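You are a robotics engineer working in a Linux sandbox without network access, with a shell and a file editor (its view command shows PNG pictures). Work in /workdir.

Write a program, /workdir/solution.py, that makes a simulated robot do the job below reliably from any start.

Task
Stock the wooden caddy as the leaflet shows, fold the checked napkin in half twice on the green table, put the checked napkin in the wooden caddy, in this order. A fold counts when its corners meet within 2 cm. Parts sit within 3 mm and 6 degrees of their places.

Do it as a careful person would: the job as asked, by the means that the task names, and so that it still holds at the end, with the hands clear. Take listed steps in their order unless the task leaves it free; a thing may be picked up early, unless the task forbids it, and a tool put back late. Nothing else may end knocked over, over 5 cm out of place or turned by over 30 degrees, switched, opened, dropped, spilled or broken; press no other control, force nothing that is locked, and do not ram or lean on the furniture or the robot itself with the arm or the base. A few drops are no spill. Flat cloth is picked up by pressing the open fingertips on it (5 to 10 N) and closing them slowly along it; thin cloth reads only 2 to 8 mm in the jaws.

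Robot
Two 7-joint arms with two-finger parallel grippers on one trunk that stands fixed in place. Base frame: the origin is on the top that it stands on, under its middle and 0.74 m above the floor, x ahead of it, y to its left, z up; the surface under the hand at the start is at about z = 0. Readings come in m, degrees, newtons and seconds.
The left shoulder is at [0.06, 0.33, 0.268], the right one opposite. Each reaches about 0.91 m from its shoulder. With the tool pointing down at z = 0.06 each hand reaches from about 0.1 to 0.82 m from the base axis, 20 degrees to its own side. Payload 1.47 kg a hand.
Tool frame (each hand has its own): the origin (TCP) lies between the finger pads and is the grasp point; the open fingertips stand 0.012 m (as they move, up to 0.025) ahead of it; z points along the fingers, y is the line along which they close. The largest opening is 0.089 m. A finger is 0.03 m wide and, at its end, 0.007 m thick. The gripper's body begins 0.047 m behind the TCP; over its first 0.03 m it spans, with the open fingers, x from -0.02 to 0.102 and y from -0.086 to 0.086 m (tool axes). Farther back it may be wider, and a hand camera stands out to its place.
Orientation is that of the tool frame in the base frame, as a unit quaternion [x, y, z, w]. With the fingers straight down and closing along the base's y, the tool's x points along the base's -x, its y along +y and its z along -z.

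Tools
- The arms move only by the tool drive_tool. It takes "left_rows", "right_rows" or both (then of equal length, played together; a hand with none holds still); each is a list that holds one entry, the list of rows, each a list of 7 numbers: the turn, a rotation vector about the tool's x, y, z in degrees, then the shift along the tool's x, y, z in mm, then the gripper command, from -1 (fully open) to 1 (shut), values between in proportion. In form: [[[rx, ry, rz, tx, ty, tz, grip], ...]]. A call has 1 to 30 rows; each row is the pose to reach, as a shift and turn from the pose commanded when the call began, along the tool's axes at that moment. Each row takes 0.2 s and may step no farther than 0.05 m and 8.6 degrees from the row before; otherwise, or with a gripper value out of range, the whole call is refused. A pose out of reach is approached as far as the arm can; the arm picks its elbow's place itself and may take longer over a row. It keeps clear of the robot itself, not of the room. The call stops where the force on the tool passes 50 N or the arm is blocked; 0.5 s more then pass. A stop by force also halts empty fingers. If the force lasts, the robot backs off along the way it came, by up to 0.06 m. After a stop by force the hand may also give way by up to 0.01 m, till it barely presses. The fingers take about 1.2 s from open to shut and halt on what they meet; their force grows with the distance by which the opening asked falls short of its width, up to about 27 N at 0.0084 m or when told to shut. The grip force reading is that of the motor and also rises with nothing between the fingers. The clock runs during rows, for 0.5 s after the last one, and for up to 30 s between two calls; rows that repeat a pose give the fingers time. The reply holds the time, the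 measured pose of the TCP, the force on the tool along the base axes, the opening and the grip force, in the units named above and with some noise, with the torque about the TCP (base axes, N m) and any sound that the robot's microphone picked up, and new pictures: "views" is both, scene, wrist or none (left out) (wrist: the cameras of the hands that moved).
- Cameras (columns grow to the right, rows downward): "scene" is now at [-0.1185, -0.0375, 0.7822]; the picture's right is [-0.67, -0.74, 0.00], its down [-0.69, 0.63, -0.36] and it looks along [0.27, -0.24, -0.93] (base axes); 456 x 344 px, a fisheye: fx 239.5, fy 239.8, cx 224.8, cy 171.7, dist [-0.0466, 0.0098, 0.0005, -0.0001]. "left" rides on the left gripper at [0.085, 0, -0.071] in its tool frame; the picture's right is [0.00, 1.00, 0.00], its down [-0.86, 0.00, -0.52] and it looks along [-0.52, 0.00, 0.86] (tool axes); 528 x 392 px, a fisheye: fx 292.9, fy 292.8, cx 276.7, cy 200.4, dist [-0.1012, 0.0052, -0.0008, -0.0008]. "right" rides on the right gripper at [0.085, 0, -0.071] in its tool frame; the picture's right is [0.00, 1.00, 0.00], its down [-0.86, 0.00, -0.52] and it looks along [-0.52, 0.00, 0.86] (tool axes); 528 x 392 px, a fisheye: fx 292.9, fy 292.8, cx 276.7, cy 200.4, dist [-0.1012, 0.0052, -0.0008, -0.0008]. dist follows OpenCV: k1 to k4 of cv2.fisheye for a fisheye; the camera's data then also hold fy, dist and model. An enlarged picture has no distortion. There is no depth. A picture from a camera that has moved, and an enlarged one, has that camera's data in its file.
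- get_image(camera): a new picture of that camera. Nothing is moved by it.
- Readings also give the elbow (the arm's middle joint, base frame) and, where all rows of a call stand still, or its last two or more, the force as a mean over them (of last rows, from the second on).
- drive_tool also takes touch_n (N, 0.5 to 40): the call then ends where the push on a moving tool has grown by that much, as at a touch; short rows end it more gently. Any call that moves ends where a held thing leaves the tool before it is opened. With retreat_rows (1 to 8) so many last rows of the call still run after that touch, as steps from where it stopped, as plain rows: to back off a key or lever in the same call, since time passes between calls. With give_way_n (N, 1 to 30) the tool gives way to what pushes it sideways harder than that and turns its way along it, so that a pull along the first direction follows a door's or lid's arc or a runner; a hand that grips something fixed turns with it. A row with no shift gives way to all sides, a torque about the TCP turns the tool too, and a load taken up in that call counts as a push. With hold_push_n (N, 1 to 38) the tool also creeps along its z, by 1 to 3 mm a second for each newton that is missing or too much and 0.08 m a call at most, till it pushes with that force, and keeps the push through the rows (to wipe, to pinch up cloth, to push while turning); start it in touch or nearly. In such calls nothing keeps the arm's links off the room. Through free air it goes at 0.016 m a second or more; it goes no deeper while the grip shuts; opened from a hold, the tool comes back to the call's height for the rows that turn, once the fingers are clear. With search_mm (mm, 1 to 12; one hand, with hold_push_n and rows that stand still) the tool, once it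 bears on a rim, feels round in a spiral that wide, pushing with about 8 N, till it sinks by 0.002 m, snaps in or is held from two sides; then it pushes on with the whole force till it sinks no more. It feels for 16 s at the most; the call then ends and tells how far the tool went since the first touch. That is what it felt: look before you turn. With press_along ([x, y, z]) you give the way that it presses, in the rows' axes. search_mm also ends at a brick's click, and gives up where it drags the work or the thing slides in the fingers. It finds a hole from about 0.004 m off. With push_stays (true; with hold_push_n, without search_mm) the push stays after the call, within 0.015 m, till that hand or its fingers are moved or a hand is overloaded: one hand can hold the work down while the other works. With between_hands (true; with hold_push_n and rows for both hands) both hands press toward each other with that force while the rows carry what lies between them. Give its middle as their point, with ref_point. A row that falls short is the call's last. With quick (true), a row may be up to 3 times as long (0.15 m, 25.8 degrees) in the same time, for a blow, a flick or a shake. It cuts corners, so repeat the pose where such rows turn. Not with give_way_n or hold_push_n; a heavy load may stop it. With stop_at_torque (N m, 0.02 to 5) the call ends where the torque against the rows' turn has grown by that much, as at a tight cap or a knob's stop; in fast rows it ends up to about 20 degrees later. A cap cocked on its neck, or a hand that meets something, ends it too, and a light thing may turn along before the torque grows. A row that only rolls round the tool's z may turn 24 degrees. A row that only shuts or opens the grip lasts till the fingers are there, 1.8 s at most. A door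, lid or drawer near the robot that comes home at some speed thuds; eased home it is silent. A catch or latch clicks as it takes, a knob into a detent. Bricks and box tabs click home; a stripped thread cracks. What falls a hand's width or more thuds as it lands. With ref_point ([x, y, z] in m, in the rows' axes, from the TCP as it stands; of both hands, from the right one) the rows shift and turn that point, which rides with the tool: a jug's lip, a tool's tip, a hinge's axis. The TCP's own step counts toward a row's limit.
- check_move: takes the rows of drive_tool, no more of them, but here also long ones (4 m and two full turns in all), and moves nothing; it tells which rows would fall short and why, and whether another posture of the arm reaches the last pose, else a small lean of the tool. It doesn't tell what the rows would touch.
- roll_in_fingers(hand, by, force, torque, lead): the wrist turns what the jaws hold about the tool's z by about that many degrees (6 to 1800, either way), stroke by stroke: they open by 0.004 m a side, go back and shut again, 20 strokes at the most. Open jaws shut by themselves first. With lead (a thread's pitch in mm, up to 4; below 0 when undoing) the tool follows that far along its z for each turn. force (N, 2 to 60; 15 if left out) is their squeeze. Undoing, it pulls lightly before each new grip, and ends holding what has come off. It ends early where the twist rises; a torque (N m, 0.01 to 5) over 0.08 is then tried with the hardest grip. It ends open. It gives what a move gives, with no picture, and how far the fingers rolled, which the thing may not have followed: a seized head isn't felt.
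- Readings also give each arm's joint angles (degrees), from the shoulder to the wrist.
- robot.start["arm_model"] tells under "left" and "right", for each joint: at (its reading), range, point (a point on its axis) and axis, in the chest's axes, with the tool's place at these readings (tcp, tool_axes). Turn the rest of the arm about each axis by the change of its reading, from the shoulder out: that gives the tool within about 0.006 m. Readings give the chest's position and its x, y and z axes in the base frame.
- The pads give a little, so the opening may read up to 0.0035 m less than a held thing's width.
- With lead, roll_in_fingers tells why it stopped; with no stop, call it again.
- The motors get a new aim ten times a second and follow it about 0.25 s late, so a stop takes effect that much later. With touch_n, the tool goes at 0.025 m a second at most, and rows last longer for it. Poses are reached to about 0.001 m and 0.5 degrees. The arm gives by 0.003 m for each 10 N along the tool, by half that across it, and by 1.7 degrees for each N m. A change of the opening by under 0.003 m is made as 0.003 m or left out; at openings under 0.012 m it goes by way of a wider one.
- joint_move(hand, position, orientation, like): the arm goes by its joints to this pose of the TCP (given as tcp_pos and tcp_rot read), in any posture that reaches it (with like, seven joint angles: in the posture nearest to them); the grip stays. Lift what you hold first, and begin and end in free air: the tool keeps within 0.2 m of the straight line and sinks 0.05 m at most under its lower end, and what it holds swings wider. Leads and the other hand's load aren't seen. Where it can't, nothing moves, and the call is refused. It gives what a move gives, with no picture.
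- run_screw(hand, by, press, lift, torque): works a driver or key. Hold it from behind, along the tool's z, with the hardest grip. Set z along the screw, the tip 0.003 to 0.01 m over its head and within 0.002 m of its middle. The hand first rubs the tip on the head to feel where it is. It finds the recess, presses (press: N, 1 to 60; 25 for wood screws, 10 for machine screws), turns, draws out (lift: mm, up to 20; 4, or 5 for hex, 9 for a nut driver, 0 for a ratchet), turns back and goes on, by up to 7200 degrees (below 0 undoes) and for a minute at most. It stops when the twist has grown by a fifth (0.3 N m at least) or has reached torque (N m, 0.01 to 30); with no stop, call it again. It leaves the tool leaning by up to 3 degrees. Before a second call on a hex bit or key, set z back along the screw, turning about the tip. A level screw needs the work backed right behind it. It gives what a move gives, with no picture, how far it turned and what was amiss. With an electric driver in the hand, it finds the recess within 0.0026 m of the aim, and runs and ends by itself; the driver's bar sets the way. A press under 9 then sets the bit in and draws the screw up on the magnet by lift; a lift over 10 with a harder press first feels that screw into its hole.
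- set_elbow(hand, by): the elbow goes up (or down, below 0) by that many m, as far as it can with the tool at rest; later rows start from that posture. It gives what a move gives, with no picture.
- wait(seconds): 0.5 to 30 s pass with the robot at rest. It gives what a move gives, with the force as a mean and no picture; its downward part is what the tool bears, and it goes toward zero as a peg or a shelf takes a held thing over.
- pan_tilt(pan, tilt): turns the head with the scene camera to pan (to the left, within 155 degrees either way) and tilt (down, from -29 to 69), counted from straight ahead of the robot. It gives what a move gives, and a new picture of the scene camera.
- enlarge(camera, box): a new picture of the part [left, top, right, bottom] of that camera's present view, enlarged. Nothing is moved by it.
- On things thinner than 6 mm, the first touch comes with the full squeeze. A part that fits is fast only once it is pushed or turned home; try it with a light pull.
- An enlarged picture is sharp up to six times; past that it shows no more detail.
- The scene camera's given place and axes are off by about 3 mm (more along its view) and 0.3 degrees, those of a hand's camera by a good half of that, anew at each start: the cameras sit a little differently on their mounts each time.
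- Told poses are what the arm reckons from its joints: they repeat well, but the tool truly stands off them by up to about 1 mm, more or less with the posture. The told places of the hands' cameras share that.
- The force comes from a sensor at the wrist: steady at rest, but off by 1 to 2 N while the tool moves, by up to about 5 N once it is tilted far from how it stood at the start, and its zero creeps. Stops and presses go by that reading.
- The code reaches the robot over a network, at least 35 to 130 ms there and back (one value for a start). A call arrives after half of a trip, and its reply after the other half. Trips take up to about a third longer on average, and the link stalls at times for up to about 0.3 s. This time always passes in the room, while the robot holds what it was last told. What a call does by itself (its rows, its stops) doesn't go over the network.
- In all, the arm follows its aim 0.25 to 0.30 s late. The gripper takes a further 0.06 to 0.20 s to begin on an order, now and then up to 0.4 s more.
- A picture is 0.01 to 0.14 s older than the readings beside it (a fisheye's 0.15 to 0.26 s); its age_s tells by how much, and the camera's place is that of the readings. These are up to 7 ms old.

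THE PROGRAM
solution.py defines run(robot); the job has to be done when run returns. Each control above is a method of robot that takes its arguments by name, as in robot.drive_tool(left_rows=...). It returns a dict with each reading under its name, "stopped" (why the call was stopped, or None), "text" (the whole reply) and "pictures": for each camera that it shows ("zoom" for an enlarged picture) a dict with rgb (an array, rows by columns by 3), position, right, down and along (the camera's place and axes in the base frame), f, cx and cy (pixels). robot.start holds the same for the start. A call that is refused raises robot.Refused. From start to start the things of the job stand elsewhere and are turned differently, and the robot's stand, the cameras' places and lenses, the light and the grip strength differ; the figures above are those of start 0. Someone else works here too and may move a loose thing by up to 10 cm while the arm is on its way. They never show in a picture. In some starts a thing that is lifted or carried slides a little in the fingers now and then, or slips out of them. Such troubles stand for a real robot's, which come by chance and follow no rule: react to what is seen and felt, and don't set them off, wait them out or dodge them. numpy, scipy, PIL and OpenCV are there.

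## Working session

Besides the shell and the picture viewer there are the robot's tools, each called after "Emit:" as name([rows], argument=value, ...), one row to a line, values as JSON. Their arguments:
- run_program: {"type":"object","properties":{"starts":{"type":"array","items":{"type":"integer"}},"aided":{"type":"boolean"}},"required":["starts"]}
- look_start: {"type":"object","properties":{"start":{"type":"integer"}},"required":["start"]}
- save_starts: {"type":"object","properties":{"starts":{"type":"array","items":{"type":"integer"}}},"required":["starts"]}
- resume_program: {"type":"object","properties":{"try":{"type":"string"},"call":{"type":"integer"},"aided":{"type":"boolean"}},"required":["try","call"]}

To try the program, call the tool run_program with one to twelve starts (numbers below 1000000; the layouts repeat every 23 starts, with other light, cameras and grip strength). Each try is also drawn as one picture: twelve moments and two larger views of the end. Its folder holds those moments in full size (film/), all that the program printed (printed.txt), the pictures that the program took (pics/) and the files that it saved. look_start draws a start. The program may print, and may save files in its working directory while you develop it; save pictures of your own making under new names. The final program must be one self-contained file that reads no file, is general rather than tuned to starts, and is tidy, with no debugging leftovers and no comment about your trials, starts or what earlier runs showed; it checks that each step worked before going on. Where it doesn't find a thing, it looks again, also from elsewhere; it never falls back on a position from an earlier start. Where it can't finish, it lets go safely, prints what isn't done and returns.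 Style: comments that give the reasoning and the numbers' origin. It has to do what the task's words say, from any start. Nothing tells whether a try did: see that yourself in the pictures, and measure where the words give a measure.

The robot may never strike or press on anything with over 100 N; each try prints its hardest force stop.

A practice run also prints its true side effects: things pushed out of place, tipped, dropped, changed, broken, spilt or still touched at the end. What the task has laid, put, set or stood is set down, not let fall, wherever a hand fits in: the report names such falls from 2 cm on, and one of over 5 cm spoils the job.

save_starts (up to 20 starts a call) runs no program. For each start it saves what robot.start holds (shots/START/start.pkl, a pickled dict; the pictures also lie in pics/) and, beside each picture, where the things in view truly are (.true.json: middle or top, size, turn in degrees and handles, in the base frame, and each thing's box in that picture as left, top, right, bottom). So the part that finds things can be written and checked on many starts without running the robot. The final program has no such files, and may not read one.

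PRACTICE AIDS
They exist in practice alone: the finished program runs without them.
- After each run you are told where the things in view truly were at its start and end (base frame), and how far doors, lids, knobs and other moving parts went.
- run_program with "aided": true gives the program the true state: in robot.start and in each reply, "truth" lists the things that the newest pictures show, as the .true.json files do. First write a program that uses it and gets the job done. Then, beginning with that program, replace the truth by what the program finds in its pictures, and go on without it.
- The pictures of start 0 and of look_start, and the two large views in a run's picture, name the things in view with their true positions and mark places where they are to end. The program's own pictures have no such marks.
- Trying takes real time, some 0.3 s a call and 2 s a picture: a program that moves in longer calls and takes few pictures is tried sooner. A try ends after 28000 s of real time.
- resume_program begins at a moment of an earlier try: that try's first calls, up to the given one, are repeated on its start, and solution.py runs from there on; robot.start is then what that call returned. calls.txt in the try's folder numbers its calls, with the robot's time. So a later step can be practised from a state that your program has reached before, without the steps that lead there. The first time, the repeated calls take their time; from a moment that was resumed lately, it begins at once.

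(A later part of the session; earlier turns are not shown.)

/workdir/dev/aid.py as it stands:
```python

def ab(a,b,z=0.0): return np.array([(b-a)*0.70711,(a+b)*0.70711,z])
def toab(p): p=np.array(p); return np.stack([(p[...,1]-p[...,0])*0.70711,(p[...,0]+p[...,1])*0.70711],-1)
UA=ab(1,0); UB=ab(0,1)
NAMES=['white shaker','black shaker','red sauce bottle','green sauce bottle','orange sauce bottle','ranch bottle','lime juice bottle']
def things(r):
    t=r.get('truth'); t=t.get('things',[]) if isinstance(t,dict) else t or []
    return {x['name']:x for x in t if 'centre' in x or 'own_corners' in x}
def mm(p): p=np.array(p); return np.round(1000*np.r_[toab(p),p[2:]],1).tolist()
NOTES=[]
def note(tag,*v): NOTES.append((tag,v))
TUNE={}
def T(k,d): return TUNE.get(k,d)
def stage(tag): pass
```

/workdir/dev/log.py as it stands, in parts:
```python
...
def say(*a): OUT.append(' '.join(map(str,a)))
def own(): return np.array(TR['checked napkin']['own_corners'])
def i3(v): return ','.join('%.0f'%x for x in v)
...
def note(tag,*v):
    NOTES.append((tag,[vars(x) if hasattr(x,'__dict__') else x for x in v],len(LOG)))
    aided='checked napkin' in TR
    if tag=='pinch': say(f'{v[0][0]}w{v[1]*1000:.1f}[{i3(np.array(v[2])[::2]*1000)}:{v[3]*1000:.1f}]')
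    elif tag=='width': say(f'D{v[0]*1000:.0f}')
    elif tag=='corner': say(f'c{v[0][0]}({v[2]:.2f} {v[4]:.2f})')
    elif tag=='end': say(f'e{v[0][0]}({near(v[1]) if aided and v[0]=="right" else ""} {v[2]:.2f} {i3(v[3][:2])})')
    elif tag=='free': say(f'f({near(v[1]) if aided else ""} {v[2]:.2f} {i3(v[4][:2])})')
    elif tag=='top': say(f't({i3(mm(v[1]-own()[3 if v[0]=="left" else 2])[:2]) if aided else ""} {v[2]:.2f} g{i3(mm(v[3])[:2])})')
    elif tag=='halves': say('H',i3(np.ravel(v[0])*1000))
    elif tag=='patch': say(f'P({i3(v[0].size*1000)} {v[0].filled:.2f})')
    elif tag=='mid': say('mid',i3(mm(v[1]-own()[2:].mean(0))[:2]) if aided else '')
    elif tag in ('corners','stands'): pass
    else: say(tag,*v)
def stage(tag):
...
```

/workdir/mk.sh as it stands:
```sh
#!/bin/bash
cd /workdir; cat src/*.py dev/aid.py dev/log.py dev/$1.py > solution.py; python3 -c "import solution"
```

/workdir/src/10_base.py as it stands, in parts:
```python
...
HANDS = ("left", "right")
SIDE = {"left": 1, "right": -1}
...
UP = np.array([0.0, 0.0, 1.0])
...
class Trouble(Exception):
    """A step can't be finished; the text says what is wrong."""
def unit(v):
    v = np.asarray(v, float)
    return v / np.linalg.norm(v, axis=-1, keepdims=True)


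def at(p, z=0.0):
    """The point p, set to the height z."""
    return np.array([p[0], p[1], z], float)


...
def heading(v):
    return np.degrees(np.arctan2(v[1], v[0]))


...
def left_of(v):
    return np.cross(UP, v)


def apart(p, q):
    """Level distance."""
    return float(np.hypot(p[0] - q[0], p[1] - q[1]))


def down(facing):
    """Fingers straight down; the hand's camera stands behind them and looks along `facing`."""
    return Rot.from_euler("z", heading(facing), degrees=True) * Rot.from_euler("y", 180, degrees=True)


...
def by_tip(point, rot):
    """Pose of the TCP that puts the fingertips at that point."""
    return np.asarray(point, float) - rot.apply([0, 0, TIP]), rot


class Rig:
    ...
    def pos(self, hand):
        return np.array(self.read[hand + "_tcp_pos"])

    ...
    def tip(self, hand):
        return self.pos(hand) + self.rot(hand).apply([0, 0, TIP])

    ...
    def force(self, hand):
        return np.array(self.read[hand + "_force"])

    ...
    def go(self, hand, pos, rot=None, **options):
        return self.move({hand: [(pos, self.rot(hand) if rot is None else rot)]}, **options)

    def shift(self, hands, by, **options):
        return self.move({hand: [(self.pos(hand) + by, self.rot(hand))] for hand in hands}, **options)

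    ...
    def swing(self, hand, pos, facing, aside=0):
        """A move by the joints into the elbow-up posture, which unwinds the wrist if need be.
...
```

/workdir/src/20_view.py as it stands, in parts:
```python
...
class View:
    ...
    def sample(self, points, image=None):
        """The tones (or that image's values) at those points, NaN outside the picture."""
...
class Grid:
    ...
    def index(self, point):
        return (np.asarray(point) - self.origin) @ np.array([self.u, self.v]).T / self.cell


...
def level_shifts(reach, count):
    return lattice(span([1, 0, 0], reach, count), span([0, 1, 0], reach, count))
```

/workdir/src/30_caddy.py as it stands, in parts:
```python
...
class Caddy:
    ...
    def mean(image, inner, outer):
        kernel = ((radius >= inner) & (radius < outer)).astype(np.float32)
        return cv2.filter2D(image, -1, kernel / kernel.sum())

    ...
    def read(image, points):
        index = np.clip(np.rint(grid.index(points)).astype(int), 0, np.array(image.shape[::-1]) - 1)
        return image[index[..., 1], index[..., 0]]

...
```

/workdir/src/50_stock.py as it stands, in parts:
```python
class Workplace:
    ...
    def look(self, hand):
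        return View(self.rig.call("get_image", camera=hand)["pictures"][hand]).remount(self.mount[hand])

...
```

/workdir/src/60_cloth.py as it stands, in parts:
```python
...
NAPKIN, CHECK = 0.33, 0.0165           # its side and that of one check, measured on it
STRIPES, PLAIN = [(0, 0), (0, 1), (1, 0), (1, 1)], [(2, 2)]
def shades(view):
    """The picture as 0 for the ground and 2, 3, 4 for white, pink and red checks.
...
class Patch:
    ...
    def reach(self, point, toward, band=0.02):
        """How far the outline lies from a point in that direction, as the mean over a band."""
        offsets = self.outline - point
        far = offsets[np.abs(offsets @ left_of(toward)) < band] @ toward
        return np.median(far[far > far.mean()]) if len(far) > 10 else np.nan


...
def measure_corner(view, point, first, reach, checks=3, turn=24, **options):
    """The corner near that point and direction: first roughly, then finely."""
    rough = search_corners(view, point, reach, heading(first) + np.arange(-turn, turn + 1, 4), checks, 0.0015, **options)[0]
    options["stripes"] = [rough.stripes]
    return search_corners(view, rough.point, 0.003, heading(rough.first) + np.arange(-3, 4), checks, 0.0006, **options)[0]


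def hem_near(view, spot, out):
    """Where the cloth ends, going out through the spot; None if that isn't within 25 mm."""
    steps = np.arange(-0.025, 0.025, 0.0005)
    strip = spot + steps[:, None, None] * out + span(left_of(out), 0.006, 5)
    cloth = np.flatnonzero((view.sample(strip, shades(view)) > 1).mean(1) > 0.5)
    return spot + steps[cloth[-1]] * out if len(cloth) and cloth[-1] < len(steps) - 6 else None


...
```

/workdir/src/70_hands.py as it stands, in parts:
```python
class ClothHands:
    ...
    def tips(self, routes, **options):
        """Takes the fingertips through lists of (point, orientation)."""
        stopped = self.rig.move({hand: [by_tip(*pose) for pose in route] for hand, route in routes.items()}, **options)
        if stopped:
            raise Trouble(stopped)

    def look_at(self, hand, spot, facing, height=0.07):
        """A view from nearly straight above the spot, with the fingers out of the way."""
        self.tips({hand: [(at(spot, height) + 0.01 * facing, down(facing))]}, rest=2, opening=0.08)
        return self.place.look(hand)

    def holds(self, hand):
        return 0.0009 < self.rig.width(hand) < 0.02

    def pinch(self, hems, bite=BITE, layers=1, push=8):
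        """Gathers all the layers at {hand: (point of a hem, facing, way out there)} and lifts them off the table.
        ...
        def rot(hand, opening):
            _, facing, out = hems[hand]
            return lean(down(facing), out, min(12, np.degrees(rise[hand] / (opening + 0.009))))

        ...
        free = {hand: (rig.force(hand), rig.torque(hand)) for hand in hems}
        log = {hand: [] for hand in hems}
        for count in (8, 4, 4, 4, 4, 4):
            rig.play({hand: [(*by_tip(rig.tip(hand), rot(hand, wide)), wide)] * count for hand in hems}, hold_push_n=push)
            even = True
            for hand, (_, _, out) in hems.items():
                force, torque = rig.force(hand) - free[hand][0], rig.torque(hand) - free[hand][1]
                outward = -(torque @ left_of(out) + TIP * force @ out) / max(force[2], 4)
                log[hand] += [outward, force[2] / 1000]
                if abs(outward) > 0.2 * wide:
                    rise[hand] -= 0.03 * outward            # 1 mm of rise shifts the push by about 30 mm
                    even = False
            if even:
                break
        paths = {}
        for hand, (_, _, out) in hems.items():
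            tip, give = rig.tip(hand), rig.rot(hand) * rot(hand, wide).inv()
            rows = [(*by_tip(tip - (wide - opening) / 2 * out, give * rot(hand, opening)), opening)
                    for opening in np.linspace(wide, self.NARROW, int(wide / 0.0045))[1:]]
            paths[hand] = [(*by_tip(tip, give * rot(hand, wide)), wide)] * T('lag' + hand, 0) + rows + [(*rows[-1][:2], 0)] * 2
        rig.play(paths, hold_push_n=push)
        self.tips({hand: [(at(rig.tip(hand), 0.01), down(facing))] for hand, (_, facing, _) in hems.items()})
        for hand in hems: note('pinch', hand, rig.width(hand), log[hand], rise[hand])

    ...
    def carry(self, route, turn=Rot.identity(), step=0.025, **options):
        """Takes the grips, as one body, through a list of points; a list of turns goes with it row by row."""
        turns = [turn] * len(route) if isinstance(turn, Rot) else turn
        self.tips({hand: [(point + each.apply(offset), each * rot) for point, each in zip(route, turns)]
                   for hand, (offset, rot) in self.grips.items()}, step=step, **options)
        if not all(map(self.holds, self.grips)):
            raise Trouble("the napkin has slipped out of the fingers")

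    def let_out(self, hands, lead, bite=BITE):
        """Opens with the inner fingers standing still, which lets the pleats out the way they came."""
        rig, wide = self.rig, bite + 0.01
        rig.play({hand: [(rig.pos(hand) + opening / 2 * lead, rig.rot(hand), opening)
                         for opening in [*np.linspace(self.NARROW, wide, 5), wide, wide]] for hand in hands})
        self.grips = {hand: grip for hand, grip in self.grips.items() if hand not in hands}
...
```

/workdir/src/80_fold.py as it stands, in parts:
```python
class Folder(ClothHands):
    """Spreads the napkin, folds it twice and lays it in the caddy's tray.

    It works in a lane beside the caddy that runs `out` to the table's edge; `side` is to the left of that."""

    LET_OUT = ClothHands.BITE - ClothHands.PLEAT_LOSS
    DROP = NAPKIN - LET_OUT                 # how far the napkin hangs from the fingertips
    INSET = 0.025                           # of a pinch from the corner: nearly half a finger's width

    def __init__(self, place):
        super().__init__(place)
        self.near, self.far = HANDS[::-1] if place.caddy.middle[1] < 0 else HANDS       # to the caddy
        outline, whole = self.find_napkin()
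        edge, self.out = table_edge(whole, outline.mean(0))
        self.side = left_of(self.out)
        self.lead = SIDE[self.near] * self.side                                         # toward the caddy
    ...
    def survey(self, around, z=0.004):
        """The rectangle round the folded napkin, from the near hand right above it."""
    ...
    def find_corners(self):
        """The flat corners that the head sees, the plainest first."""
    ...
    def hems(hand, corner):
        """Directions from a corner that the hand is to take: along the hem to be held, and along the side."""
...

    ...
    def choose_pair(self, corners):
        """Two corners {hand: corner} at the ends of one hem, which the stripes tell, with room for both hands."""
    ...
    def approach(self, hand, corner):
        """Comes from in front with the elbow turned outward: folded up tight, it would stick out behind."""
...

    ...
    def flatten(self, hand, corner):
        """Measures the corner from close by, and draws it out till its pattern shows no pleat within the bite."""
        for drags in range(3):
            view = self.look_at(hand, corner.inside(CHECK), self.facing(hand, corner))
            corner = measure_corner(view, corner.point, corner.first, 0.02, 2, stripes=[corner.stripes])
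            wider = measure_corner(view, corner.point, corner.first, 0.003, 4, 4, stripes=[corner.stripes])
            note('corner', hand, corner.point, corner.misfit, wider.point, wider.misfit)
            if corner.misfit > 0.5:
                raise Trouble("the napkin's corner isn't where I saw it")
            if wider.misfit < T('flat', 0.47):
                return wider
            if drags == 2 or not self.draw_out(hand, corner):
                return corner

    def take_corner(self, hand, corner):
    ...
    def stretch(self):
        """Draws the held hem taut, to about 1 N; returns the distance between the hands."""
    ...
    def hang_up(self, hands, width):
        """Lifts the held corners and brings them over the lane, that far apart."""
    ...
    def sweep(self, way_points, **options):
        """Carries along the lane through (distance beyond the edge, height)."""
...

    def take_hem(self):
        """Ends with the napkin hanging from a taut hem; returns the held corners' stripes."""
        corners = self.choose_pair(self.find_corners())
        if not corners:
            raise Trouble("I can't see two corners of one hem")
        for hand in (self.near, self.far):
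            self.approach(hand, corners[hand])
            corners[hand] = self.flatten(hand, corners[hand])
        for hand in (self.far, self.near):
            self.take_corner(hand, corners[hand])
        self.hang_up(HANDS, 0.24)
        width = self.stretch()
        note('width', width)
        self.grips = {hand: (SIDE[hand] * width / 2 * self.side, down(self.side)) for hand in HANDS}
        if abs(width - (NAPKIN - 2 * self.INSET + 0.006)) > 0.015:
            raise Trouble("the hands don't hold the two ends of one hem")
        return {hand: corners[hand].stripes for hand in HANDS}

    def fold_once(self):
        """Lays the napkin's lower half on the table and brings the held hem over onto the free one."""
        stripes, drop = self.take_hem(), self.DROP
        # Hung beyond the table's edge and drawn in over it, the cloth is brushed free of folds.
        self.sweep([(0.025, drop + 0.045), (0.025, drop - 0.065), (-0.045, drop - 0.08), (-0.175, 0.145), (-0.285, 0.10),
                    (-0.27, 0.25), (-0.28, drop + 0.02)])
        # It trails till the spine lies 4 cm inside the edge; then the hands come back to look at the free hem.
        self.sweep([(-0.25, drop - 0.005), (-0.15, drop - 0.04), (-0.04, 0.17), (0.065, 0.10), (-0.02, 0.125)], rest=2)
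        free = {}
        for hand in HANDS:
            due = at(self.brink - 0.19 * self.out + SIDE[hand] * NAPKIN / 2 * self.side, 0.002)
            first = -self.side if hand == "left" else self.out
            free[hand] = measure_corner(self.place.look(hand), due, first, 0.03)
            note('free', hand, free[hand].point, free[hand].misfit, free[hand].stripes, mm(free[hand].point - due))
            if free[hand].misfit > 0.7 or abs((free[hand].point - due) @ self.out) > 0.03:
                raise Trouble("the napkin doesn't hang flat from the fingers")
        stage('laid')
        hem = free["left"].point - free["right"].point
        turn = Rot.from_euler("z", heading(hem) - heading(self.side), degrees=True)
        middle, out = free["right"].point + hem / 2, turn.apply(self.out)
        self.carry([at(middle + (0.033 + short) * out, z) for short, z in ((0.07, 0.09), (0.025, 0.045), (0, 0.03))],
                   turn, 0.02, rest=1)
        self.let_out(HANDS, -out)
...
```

```bash
cd /workdir && python3 - <<'E'
s=open('src/70_hands.py').read()
s=s.replace("[(*by_tip(tip, give * rot(hand, wide)), wide)] * T('lag' + hand, 0) + ","")
s=s.replace("log[hand] += [outward, force[2] / 1000]","log[hand] += [outward, 0]")
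open('src/70_hands.py','w').write(s)

s=open('src/60_cloth.py').read()
a=s.index('def hem_near(')
s=s[:a]+'''def corner_between(view, point, hems, reach, checks=3, turn=12, **options):
    """Like measure_corner, for two hems in any order, each as (direction, whether it is red or None)."""
    (first, first_red), (_, second_red) = hems if left_of(hems[0][0]) @ hems[1][0] > 0 else hems[::-1]
    stripes = PLAIN if first_red is None else [(first_red, second_red)]
    return measure_corner(view, at(point, 0.003), first, reach, checks, turn, stripes=stripes, **options)
'''
open('src/60_cloth.py','w').write(s)

s=open('src/80_fold.py').read()
s=s.replace("if corner.misfit > 0.5:","if corner.misfit > 0.8:")
a=s.index('    def take_hem(')
s=s[:a]+'''    def take_hem(self):
        """Ends with the napkin hanging from a taut hem."""
        corners = self.choose_pair(self.find_corners())
        if not corners:
            raise Trouble("I can't see two corners of one hem")
        for hand in (self.near, self.far):
            self.approach(hand, corners[hand])
            corners[hand] = self.flatten(hand, corners[hand])
        for hand in (self.far, self.near):
            self.take_corner(hand, corners[hand])
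        self.red_hem = corners["left"].stripes[0]
        self.red_side = {"left": corners["left"].stripes[1], "right": corners["right"].stripes[0]}
        self.hang_up(HANDS, 0.24)
        width = self.stretch()
        note('width', width)
        self.grips = {hand: (SIDE[hand] * width / 2 * self.side, down(self.side)) for hand in HANDS}
        if abs(width - (NAPKIN - 2 * self.INSET + 0.006)) > 0.015:      # stretched by 6 mm
            raise Trouble("the hands don't hold the two ends of one hem")

    def lay_half(self):
        """Lays the hanging napkin's lower half on the table; returns its corners, seen to lie flat."""
        drop = self.DROP
        # Hung beyond the table's edge and drawn in over it, the cloth is brushed free of folds.
        comb = [(0.025, drop + 0.045), (0.025, drop - 0.065), (-0.045, drop - 0.08), (-0.175, 0.145), (-0.285, 0.10)]
        for attempt in range(4):
            self.sweep(comb * (attempt % 2 == 0) + [(-0.27, 0.25), (-0.28, drop + 0.03)], rest=5)
            # Set down at a shallow angle, its hem trails rather than tucks under. It is drawn on till
            # the spine lies just inside the edge; then the hands come back to look.
            self.sweep([(-0.26, drop + 0.005), (-0.15, drop - 0.035), (-0.04, 0.17), (0.065, 0.10), (-0.02, 0.125)], rest=2)
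            free, flat = {}, True
            for hand in HANDS:
                due = self.brink - 0.19 * self.out + SIDE[hand] * NAPKIN / 2 * self.side
                free[hand] = corner_between(self.place.look(hand), due, [(-SIDE[hand] * self.side, 1 - self.red_hem),
                                                                         (self.out, self.red_side[hand])], 0.03)
                note('free', hand, free[hand].point, free[hand].misfit, free[hand].stripes, mm(free[hand].point - due))
                flat &= free[hand].misfit < 0.65 and abs((free[hand].point - due) @ self.out) < 0.014
            stage('laid')
            if flat:
                return {hand: at(corner.point) for hand, corner in free.items()}
            self.sweep([(-0.08, 0.22), (-0.12, drop + 0.045)])
        raise Trouble("the napkin doesn't hang flat from the fingers")

    def bring_over(self, point, ahead, turn):
        """Ends a fold. Let go from 3 cm, the pleat opens in the air; from lower it jams, standing on its edge."""
        self.carry([at(point - short * ahead, z) for short, z in ((0.07, 0.09), (0.025, 0.045), (0, 0.03))], turn, 0.02, rest=1)
        self.let_out(HANDS, ahead)

    def gap(self, view, below, hems):
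        """From the top layer's corner, which its pattern shows, to the corner below it."""
        top = corner_between(view, below, hems, 0.015, 4, 8, rim=0)
        note('top', 'left' if below @ UA > -0.1 or len(NOTES) > 30 else 'right', top.point, top.misfit, at(below - top.point))
        return at(below - top.point)

    def fold_once(self):
        """Brings the held hem over onto the free one; returns the middle of the strip."""
        self.take_hem()
        free = self.lay_half()
        hem = free["left"] - free["right"]
        turn = Rot.from_euler("z", heading(hem) - heading(self.side), degrees=True)
        middle, out = free["right"] + hem / 2, turn.apply(self.out)
        self.bring_over(middle + self.LET_OUT * out, -out, turn)
        stage('fold1')
        for hand in HANDS:
            inward = -SIDE[hand] * unit(hem)
            view = self.look_at(hand, free[hand] + CHECK * (inward + out), self.side)
            self.gap(view, free[hand], [(inward, self.red_hem), (out, self.red_side[hand])])
        return middle + NAPKIN / 4 * out

    def end_corners(self, guesses, inward, back, reach):
        """The outline's corners at an end of the strip, which points `back`."""
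        corners = {}
        for hand, guess in guesses.items():
            corner = corner_between(self.place.look(hand), guess, [(inward[hand], None), (-back, None)], reach, 2)
            note('end', hand, corner.point, corner.misfit, mm(corner.point - guess))
            corners[hand] = at(corner.point)
        return corners

    def take_end(self, ends, inward, back):
        """Both hands pinch both layers at the strip's end; returns where its corners were."""
        rig, near, far = self.rig, self.near, self.far
        for _ in range(4):
            self.tips({hand: [(at(ends[hand] - 0.02 * back + 0.01 * inward[hand], 0.07), down(inward[hand]))]
                       for hand in HANDS}, rest=2, opening=0.08)
            ends = self.end_corners(ends, inward, back, 0.02)
            spare = apart(ends[near], ends[far]) - self.HANDS_APART
            if not 0.025 < spare < 0.06:
                break
            insets = {near: self.INSET, far: min(0.016, spare - self.INSET)}
            self.pinch({hand: (ends[hand] + insets[hand] * inward[hand], inward[hand], back) for hand in HANDS}, layers=3)
            rig.shift(HANDS, 0.02 * UP, rest=1)
            # A layer that has stayed on the table sticks out beyond the outer finger.
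            view = self.place.look(near)
            beyond = at(ends[near] - 0.012 * back + 0.015 * inward[near], 0.002) + level_shifts(0.004, 5)
            left_over = np.mean(view.sample(beyond, shades(view)) > 1)
            note('over', '%.2f' % left_over); stage('pinched2')
            if left_over < 0.5 and self.ONE_LAYER < rig.width(near) < 0.008 and self.holds(far):
                return ends
            self.let_out(HANDS, back)
            stage('again')
        raise Trouble("I can't pinch both layers at the end of the strip")

    def fold_again(self, around):
        """Like the first fold, from the strip's far end; returns the middle of the packet."""
        rig, near, far, drop = self.rig, self.near, self.far, self.DROP
        self.tips({far: [(at(rig.tip(far), 0.14), rig.rot(far)),
                         (at(around + 0.26 * self.out - 0.06 * self.lead, 0.17), down(-self.lead))],
                   near: [(at(rig.tip(near), 0.14), rig.rot(near)), (at(around, 0.17), down(-self.out))]})
        rig.swing(far, at(around + 0.24 * self.out - 0.1 * self.lead, 0.2), -self.out)
        strip = self.survey(around)
        if np.any(np.abs(strip.size - [NAPKIN + 0.01, NAPKIN / 2]) > 0.02) or strip.filled < 0.85:
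            raise Trouble("the first fold isn't even")
        back = -strip.along
        out = left_of(back) * np.sign(left_of(back) @ self.out)
        inward = {near: out, far: -out}                     # back to back, the hands' bodies have room
        ends = {hand: strip.middle + NAPKIN / 2 * back - strip.size[1] / 2 * inward[hand] for hand in HANDS}
        rig.swing(near, at(ends[near] - 0.08 * back + 0.02 * out, 0.2), out, 30)
        ends = self.take_end(ends, inward, back)
        middle = at(rig.tip(near) + rig.tip(far)) / 2
        self.grips = {hand: (at(rig.tip(hand) - middle), down(inward[hand])) for hand in HANDS}
        self.carry([at(middle - ahead * back, z) for ahead, z in ((0.015, 0.05), (0.04, 0.2), (0, drop + 0.03))], rest=5)
        stage('hung')
        self.carry([at(middle - ahead * back, z) for ahead, z in
                    ((0.02, drop + 0.005), (0.14, drop - 0.035), (0.25, 0.17), (0.345, 0.10), (0.26, 0.125))], rest=2)
        due = {hand: ends[hand] - 0.118 * back for hand in HANDS}
        free = self.end_corners(due, inward, back, 0.035)
        self.gap(self.place.look(near), free[near], [(-back, 1 - self.red_hem), (out, self.red_side[near])])
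        stage('laid2')
        if max(apart(free[hand], due[hand]) for hand in HANDS) > 0.03:
            raise Trouble("the strip doesn't lie flat")
        turn = Rot.from_euler("z", heading(free[far] - free[near]) - heading(ends[far] - ends[near]), degrees=True)
        ahead, out = turn.apply(back), turn.apply(out)
        self.bring_over(free[near] + 0.014 * out - turn.apply(self.grips[near][0]) - 0.041 * ahead, ahead, turn)
        stage('fold2')
        self.tips({far: [(at(rig.tip(far) + 0.15 * out, 0.17), down(-out))]})
        view = self.look_at(near, free[near] + CHECK * (out - ahead), out)
        self.gap(view, free[near], [(-ahead, self.red_hem), (out, self.red_side[far])])
        around = (free[near] + free[far]) / 2 - NAPKIN / 4 * ahead
        rig.go(near, at(rig.pos(near), 0.22))
        rig.swing(near, at(around, 0.2), -self.out)
        return around

    def stow(self, around):
        """Takes the packet by the middle of its crease, which encloses all its layers, and trails it into the tray."""
        caddy, hand, bite = self.place.caddy, self.near, T('bite', 0.06)
        for attempt in range(4):
            packet = self.survey(around, 0.006)
            lead = packet.along
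            facing = left_of(lead) * -np.sign(left_of(lead) @ self.out)
            crease = packet.middle + packet.reach(packet.middle, lead) * lead
            self.pinch({hand: (crease, facing, lead)}, bite, 4)
            self.place.look(hand); stage('pinched')
            if self.rig.width(hand) > 0.004 or attempt == 3:
                break
            self.rig.shift([hand], 0.02 * UP)
            self.let_out([hand], lead, bite)
            stage('again2')
        self.grips = {hand: (np.zeros(3), down(facing))}
        self.carry([at(self.rig.tip(hand) + 0.01 * lead, 0.05)])
        # The pleat, let out, brings the packet's middle onto the tray's.
        into = caddy.along * np.sign(caddy.along @ lead)
        end = caddy.tray + (NAPKIN / 4 - bite + self.PLEAT_LOSS) * into
        turn = Rot.from_euler("z", heading(into) - heading(lead), degrees=True)
        self.carry([at(end - short * into, z) for short, z in ((0.235, 0.075), (0.145, 0.075), (0.06, 0.05), (0, 0.02))],
                   turn, 0.02, rest=2)
        self.let_out([hand], into, bite)
        self.survey(caddy.tray, 0.012)
        stage('tray')
'''
s=s.replace("    INSET = 0.025 ","    HANDS_APART = 0.128                     # back to back, their bodies touch at about 0.118 m\n    INSET = 0.025 ")
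open('src/80_fold.py','w').write(s)
s=open('dev/log.py').read()
s=s.replace("""say(f't({i3(mm(v[1]-own()[3 if v[0]=="left" else 2])[:2]) if aided else ""} {v[2]:.2f} g{i3(mm(v[3])[:2])})')""","""say(f't({near(v[1]) if aided else ""} {v[2]:.2f} g{i3(mm(v[3])[:2])})')""")
open('dev/log.py','w').write(s)
E
./mk.sh e4
```

```text
(no output)
```

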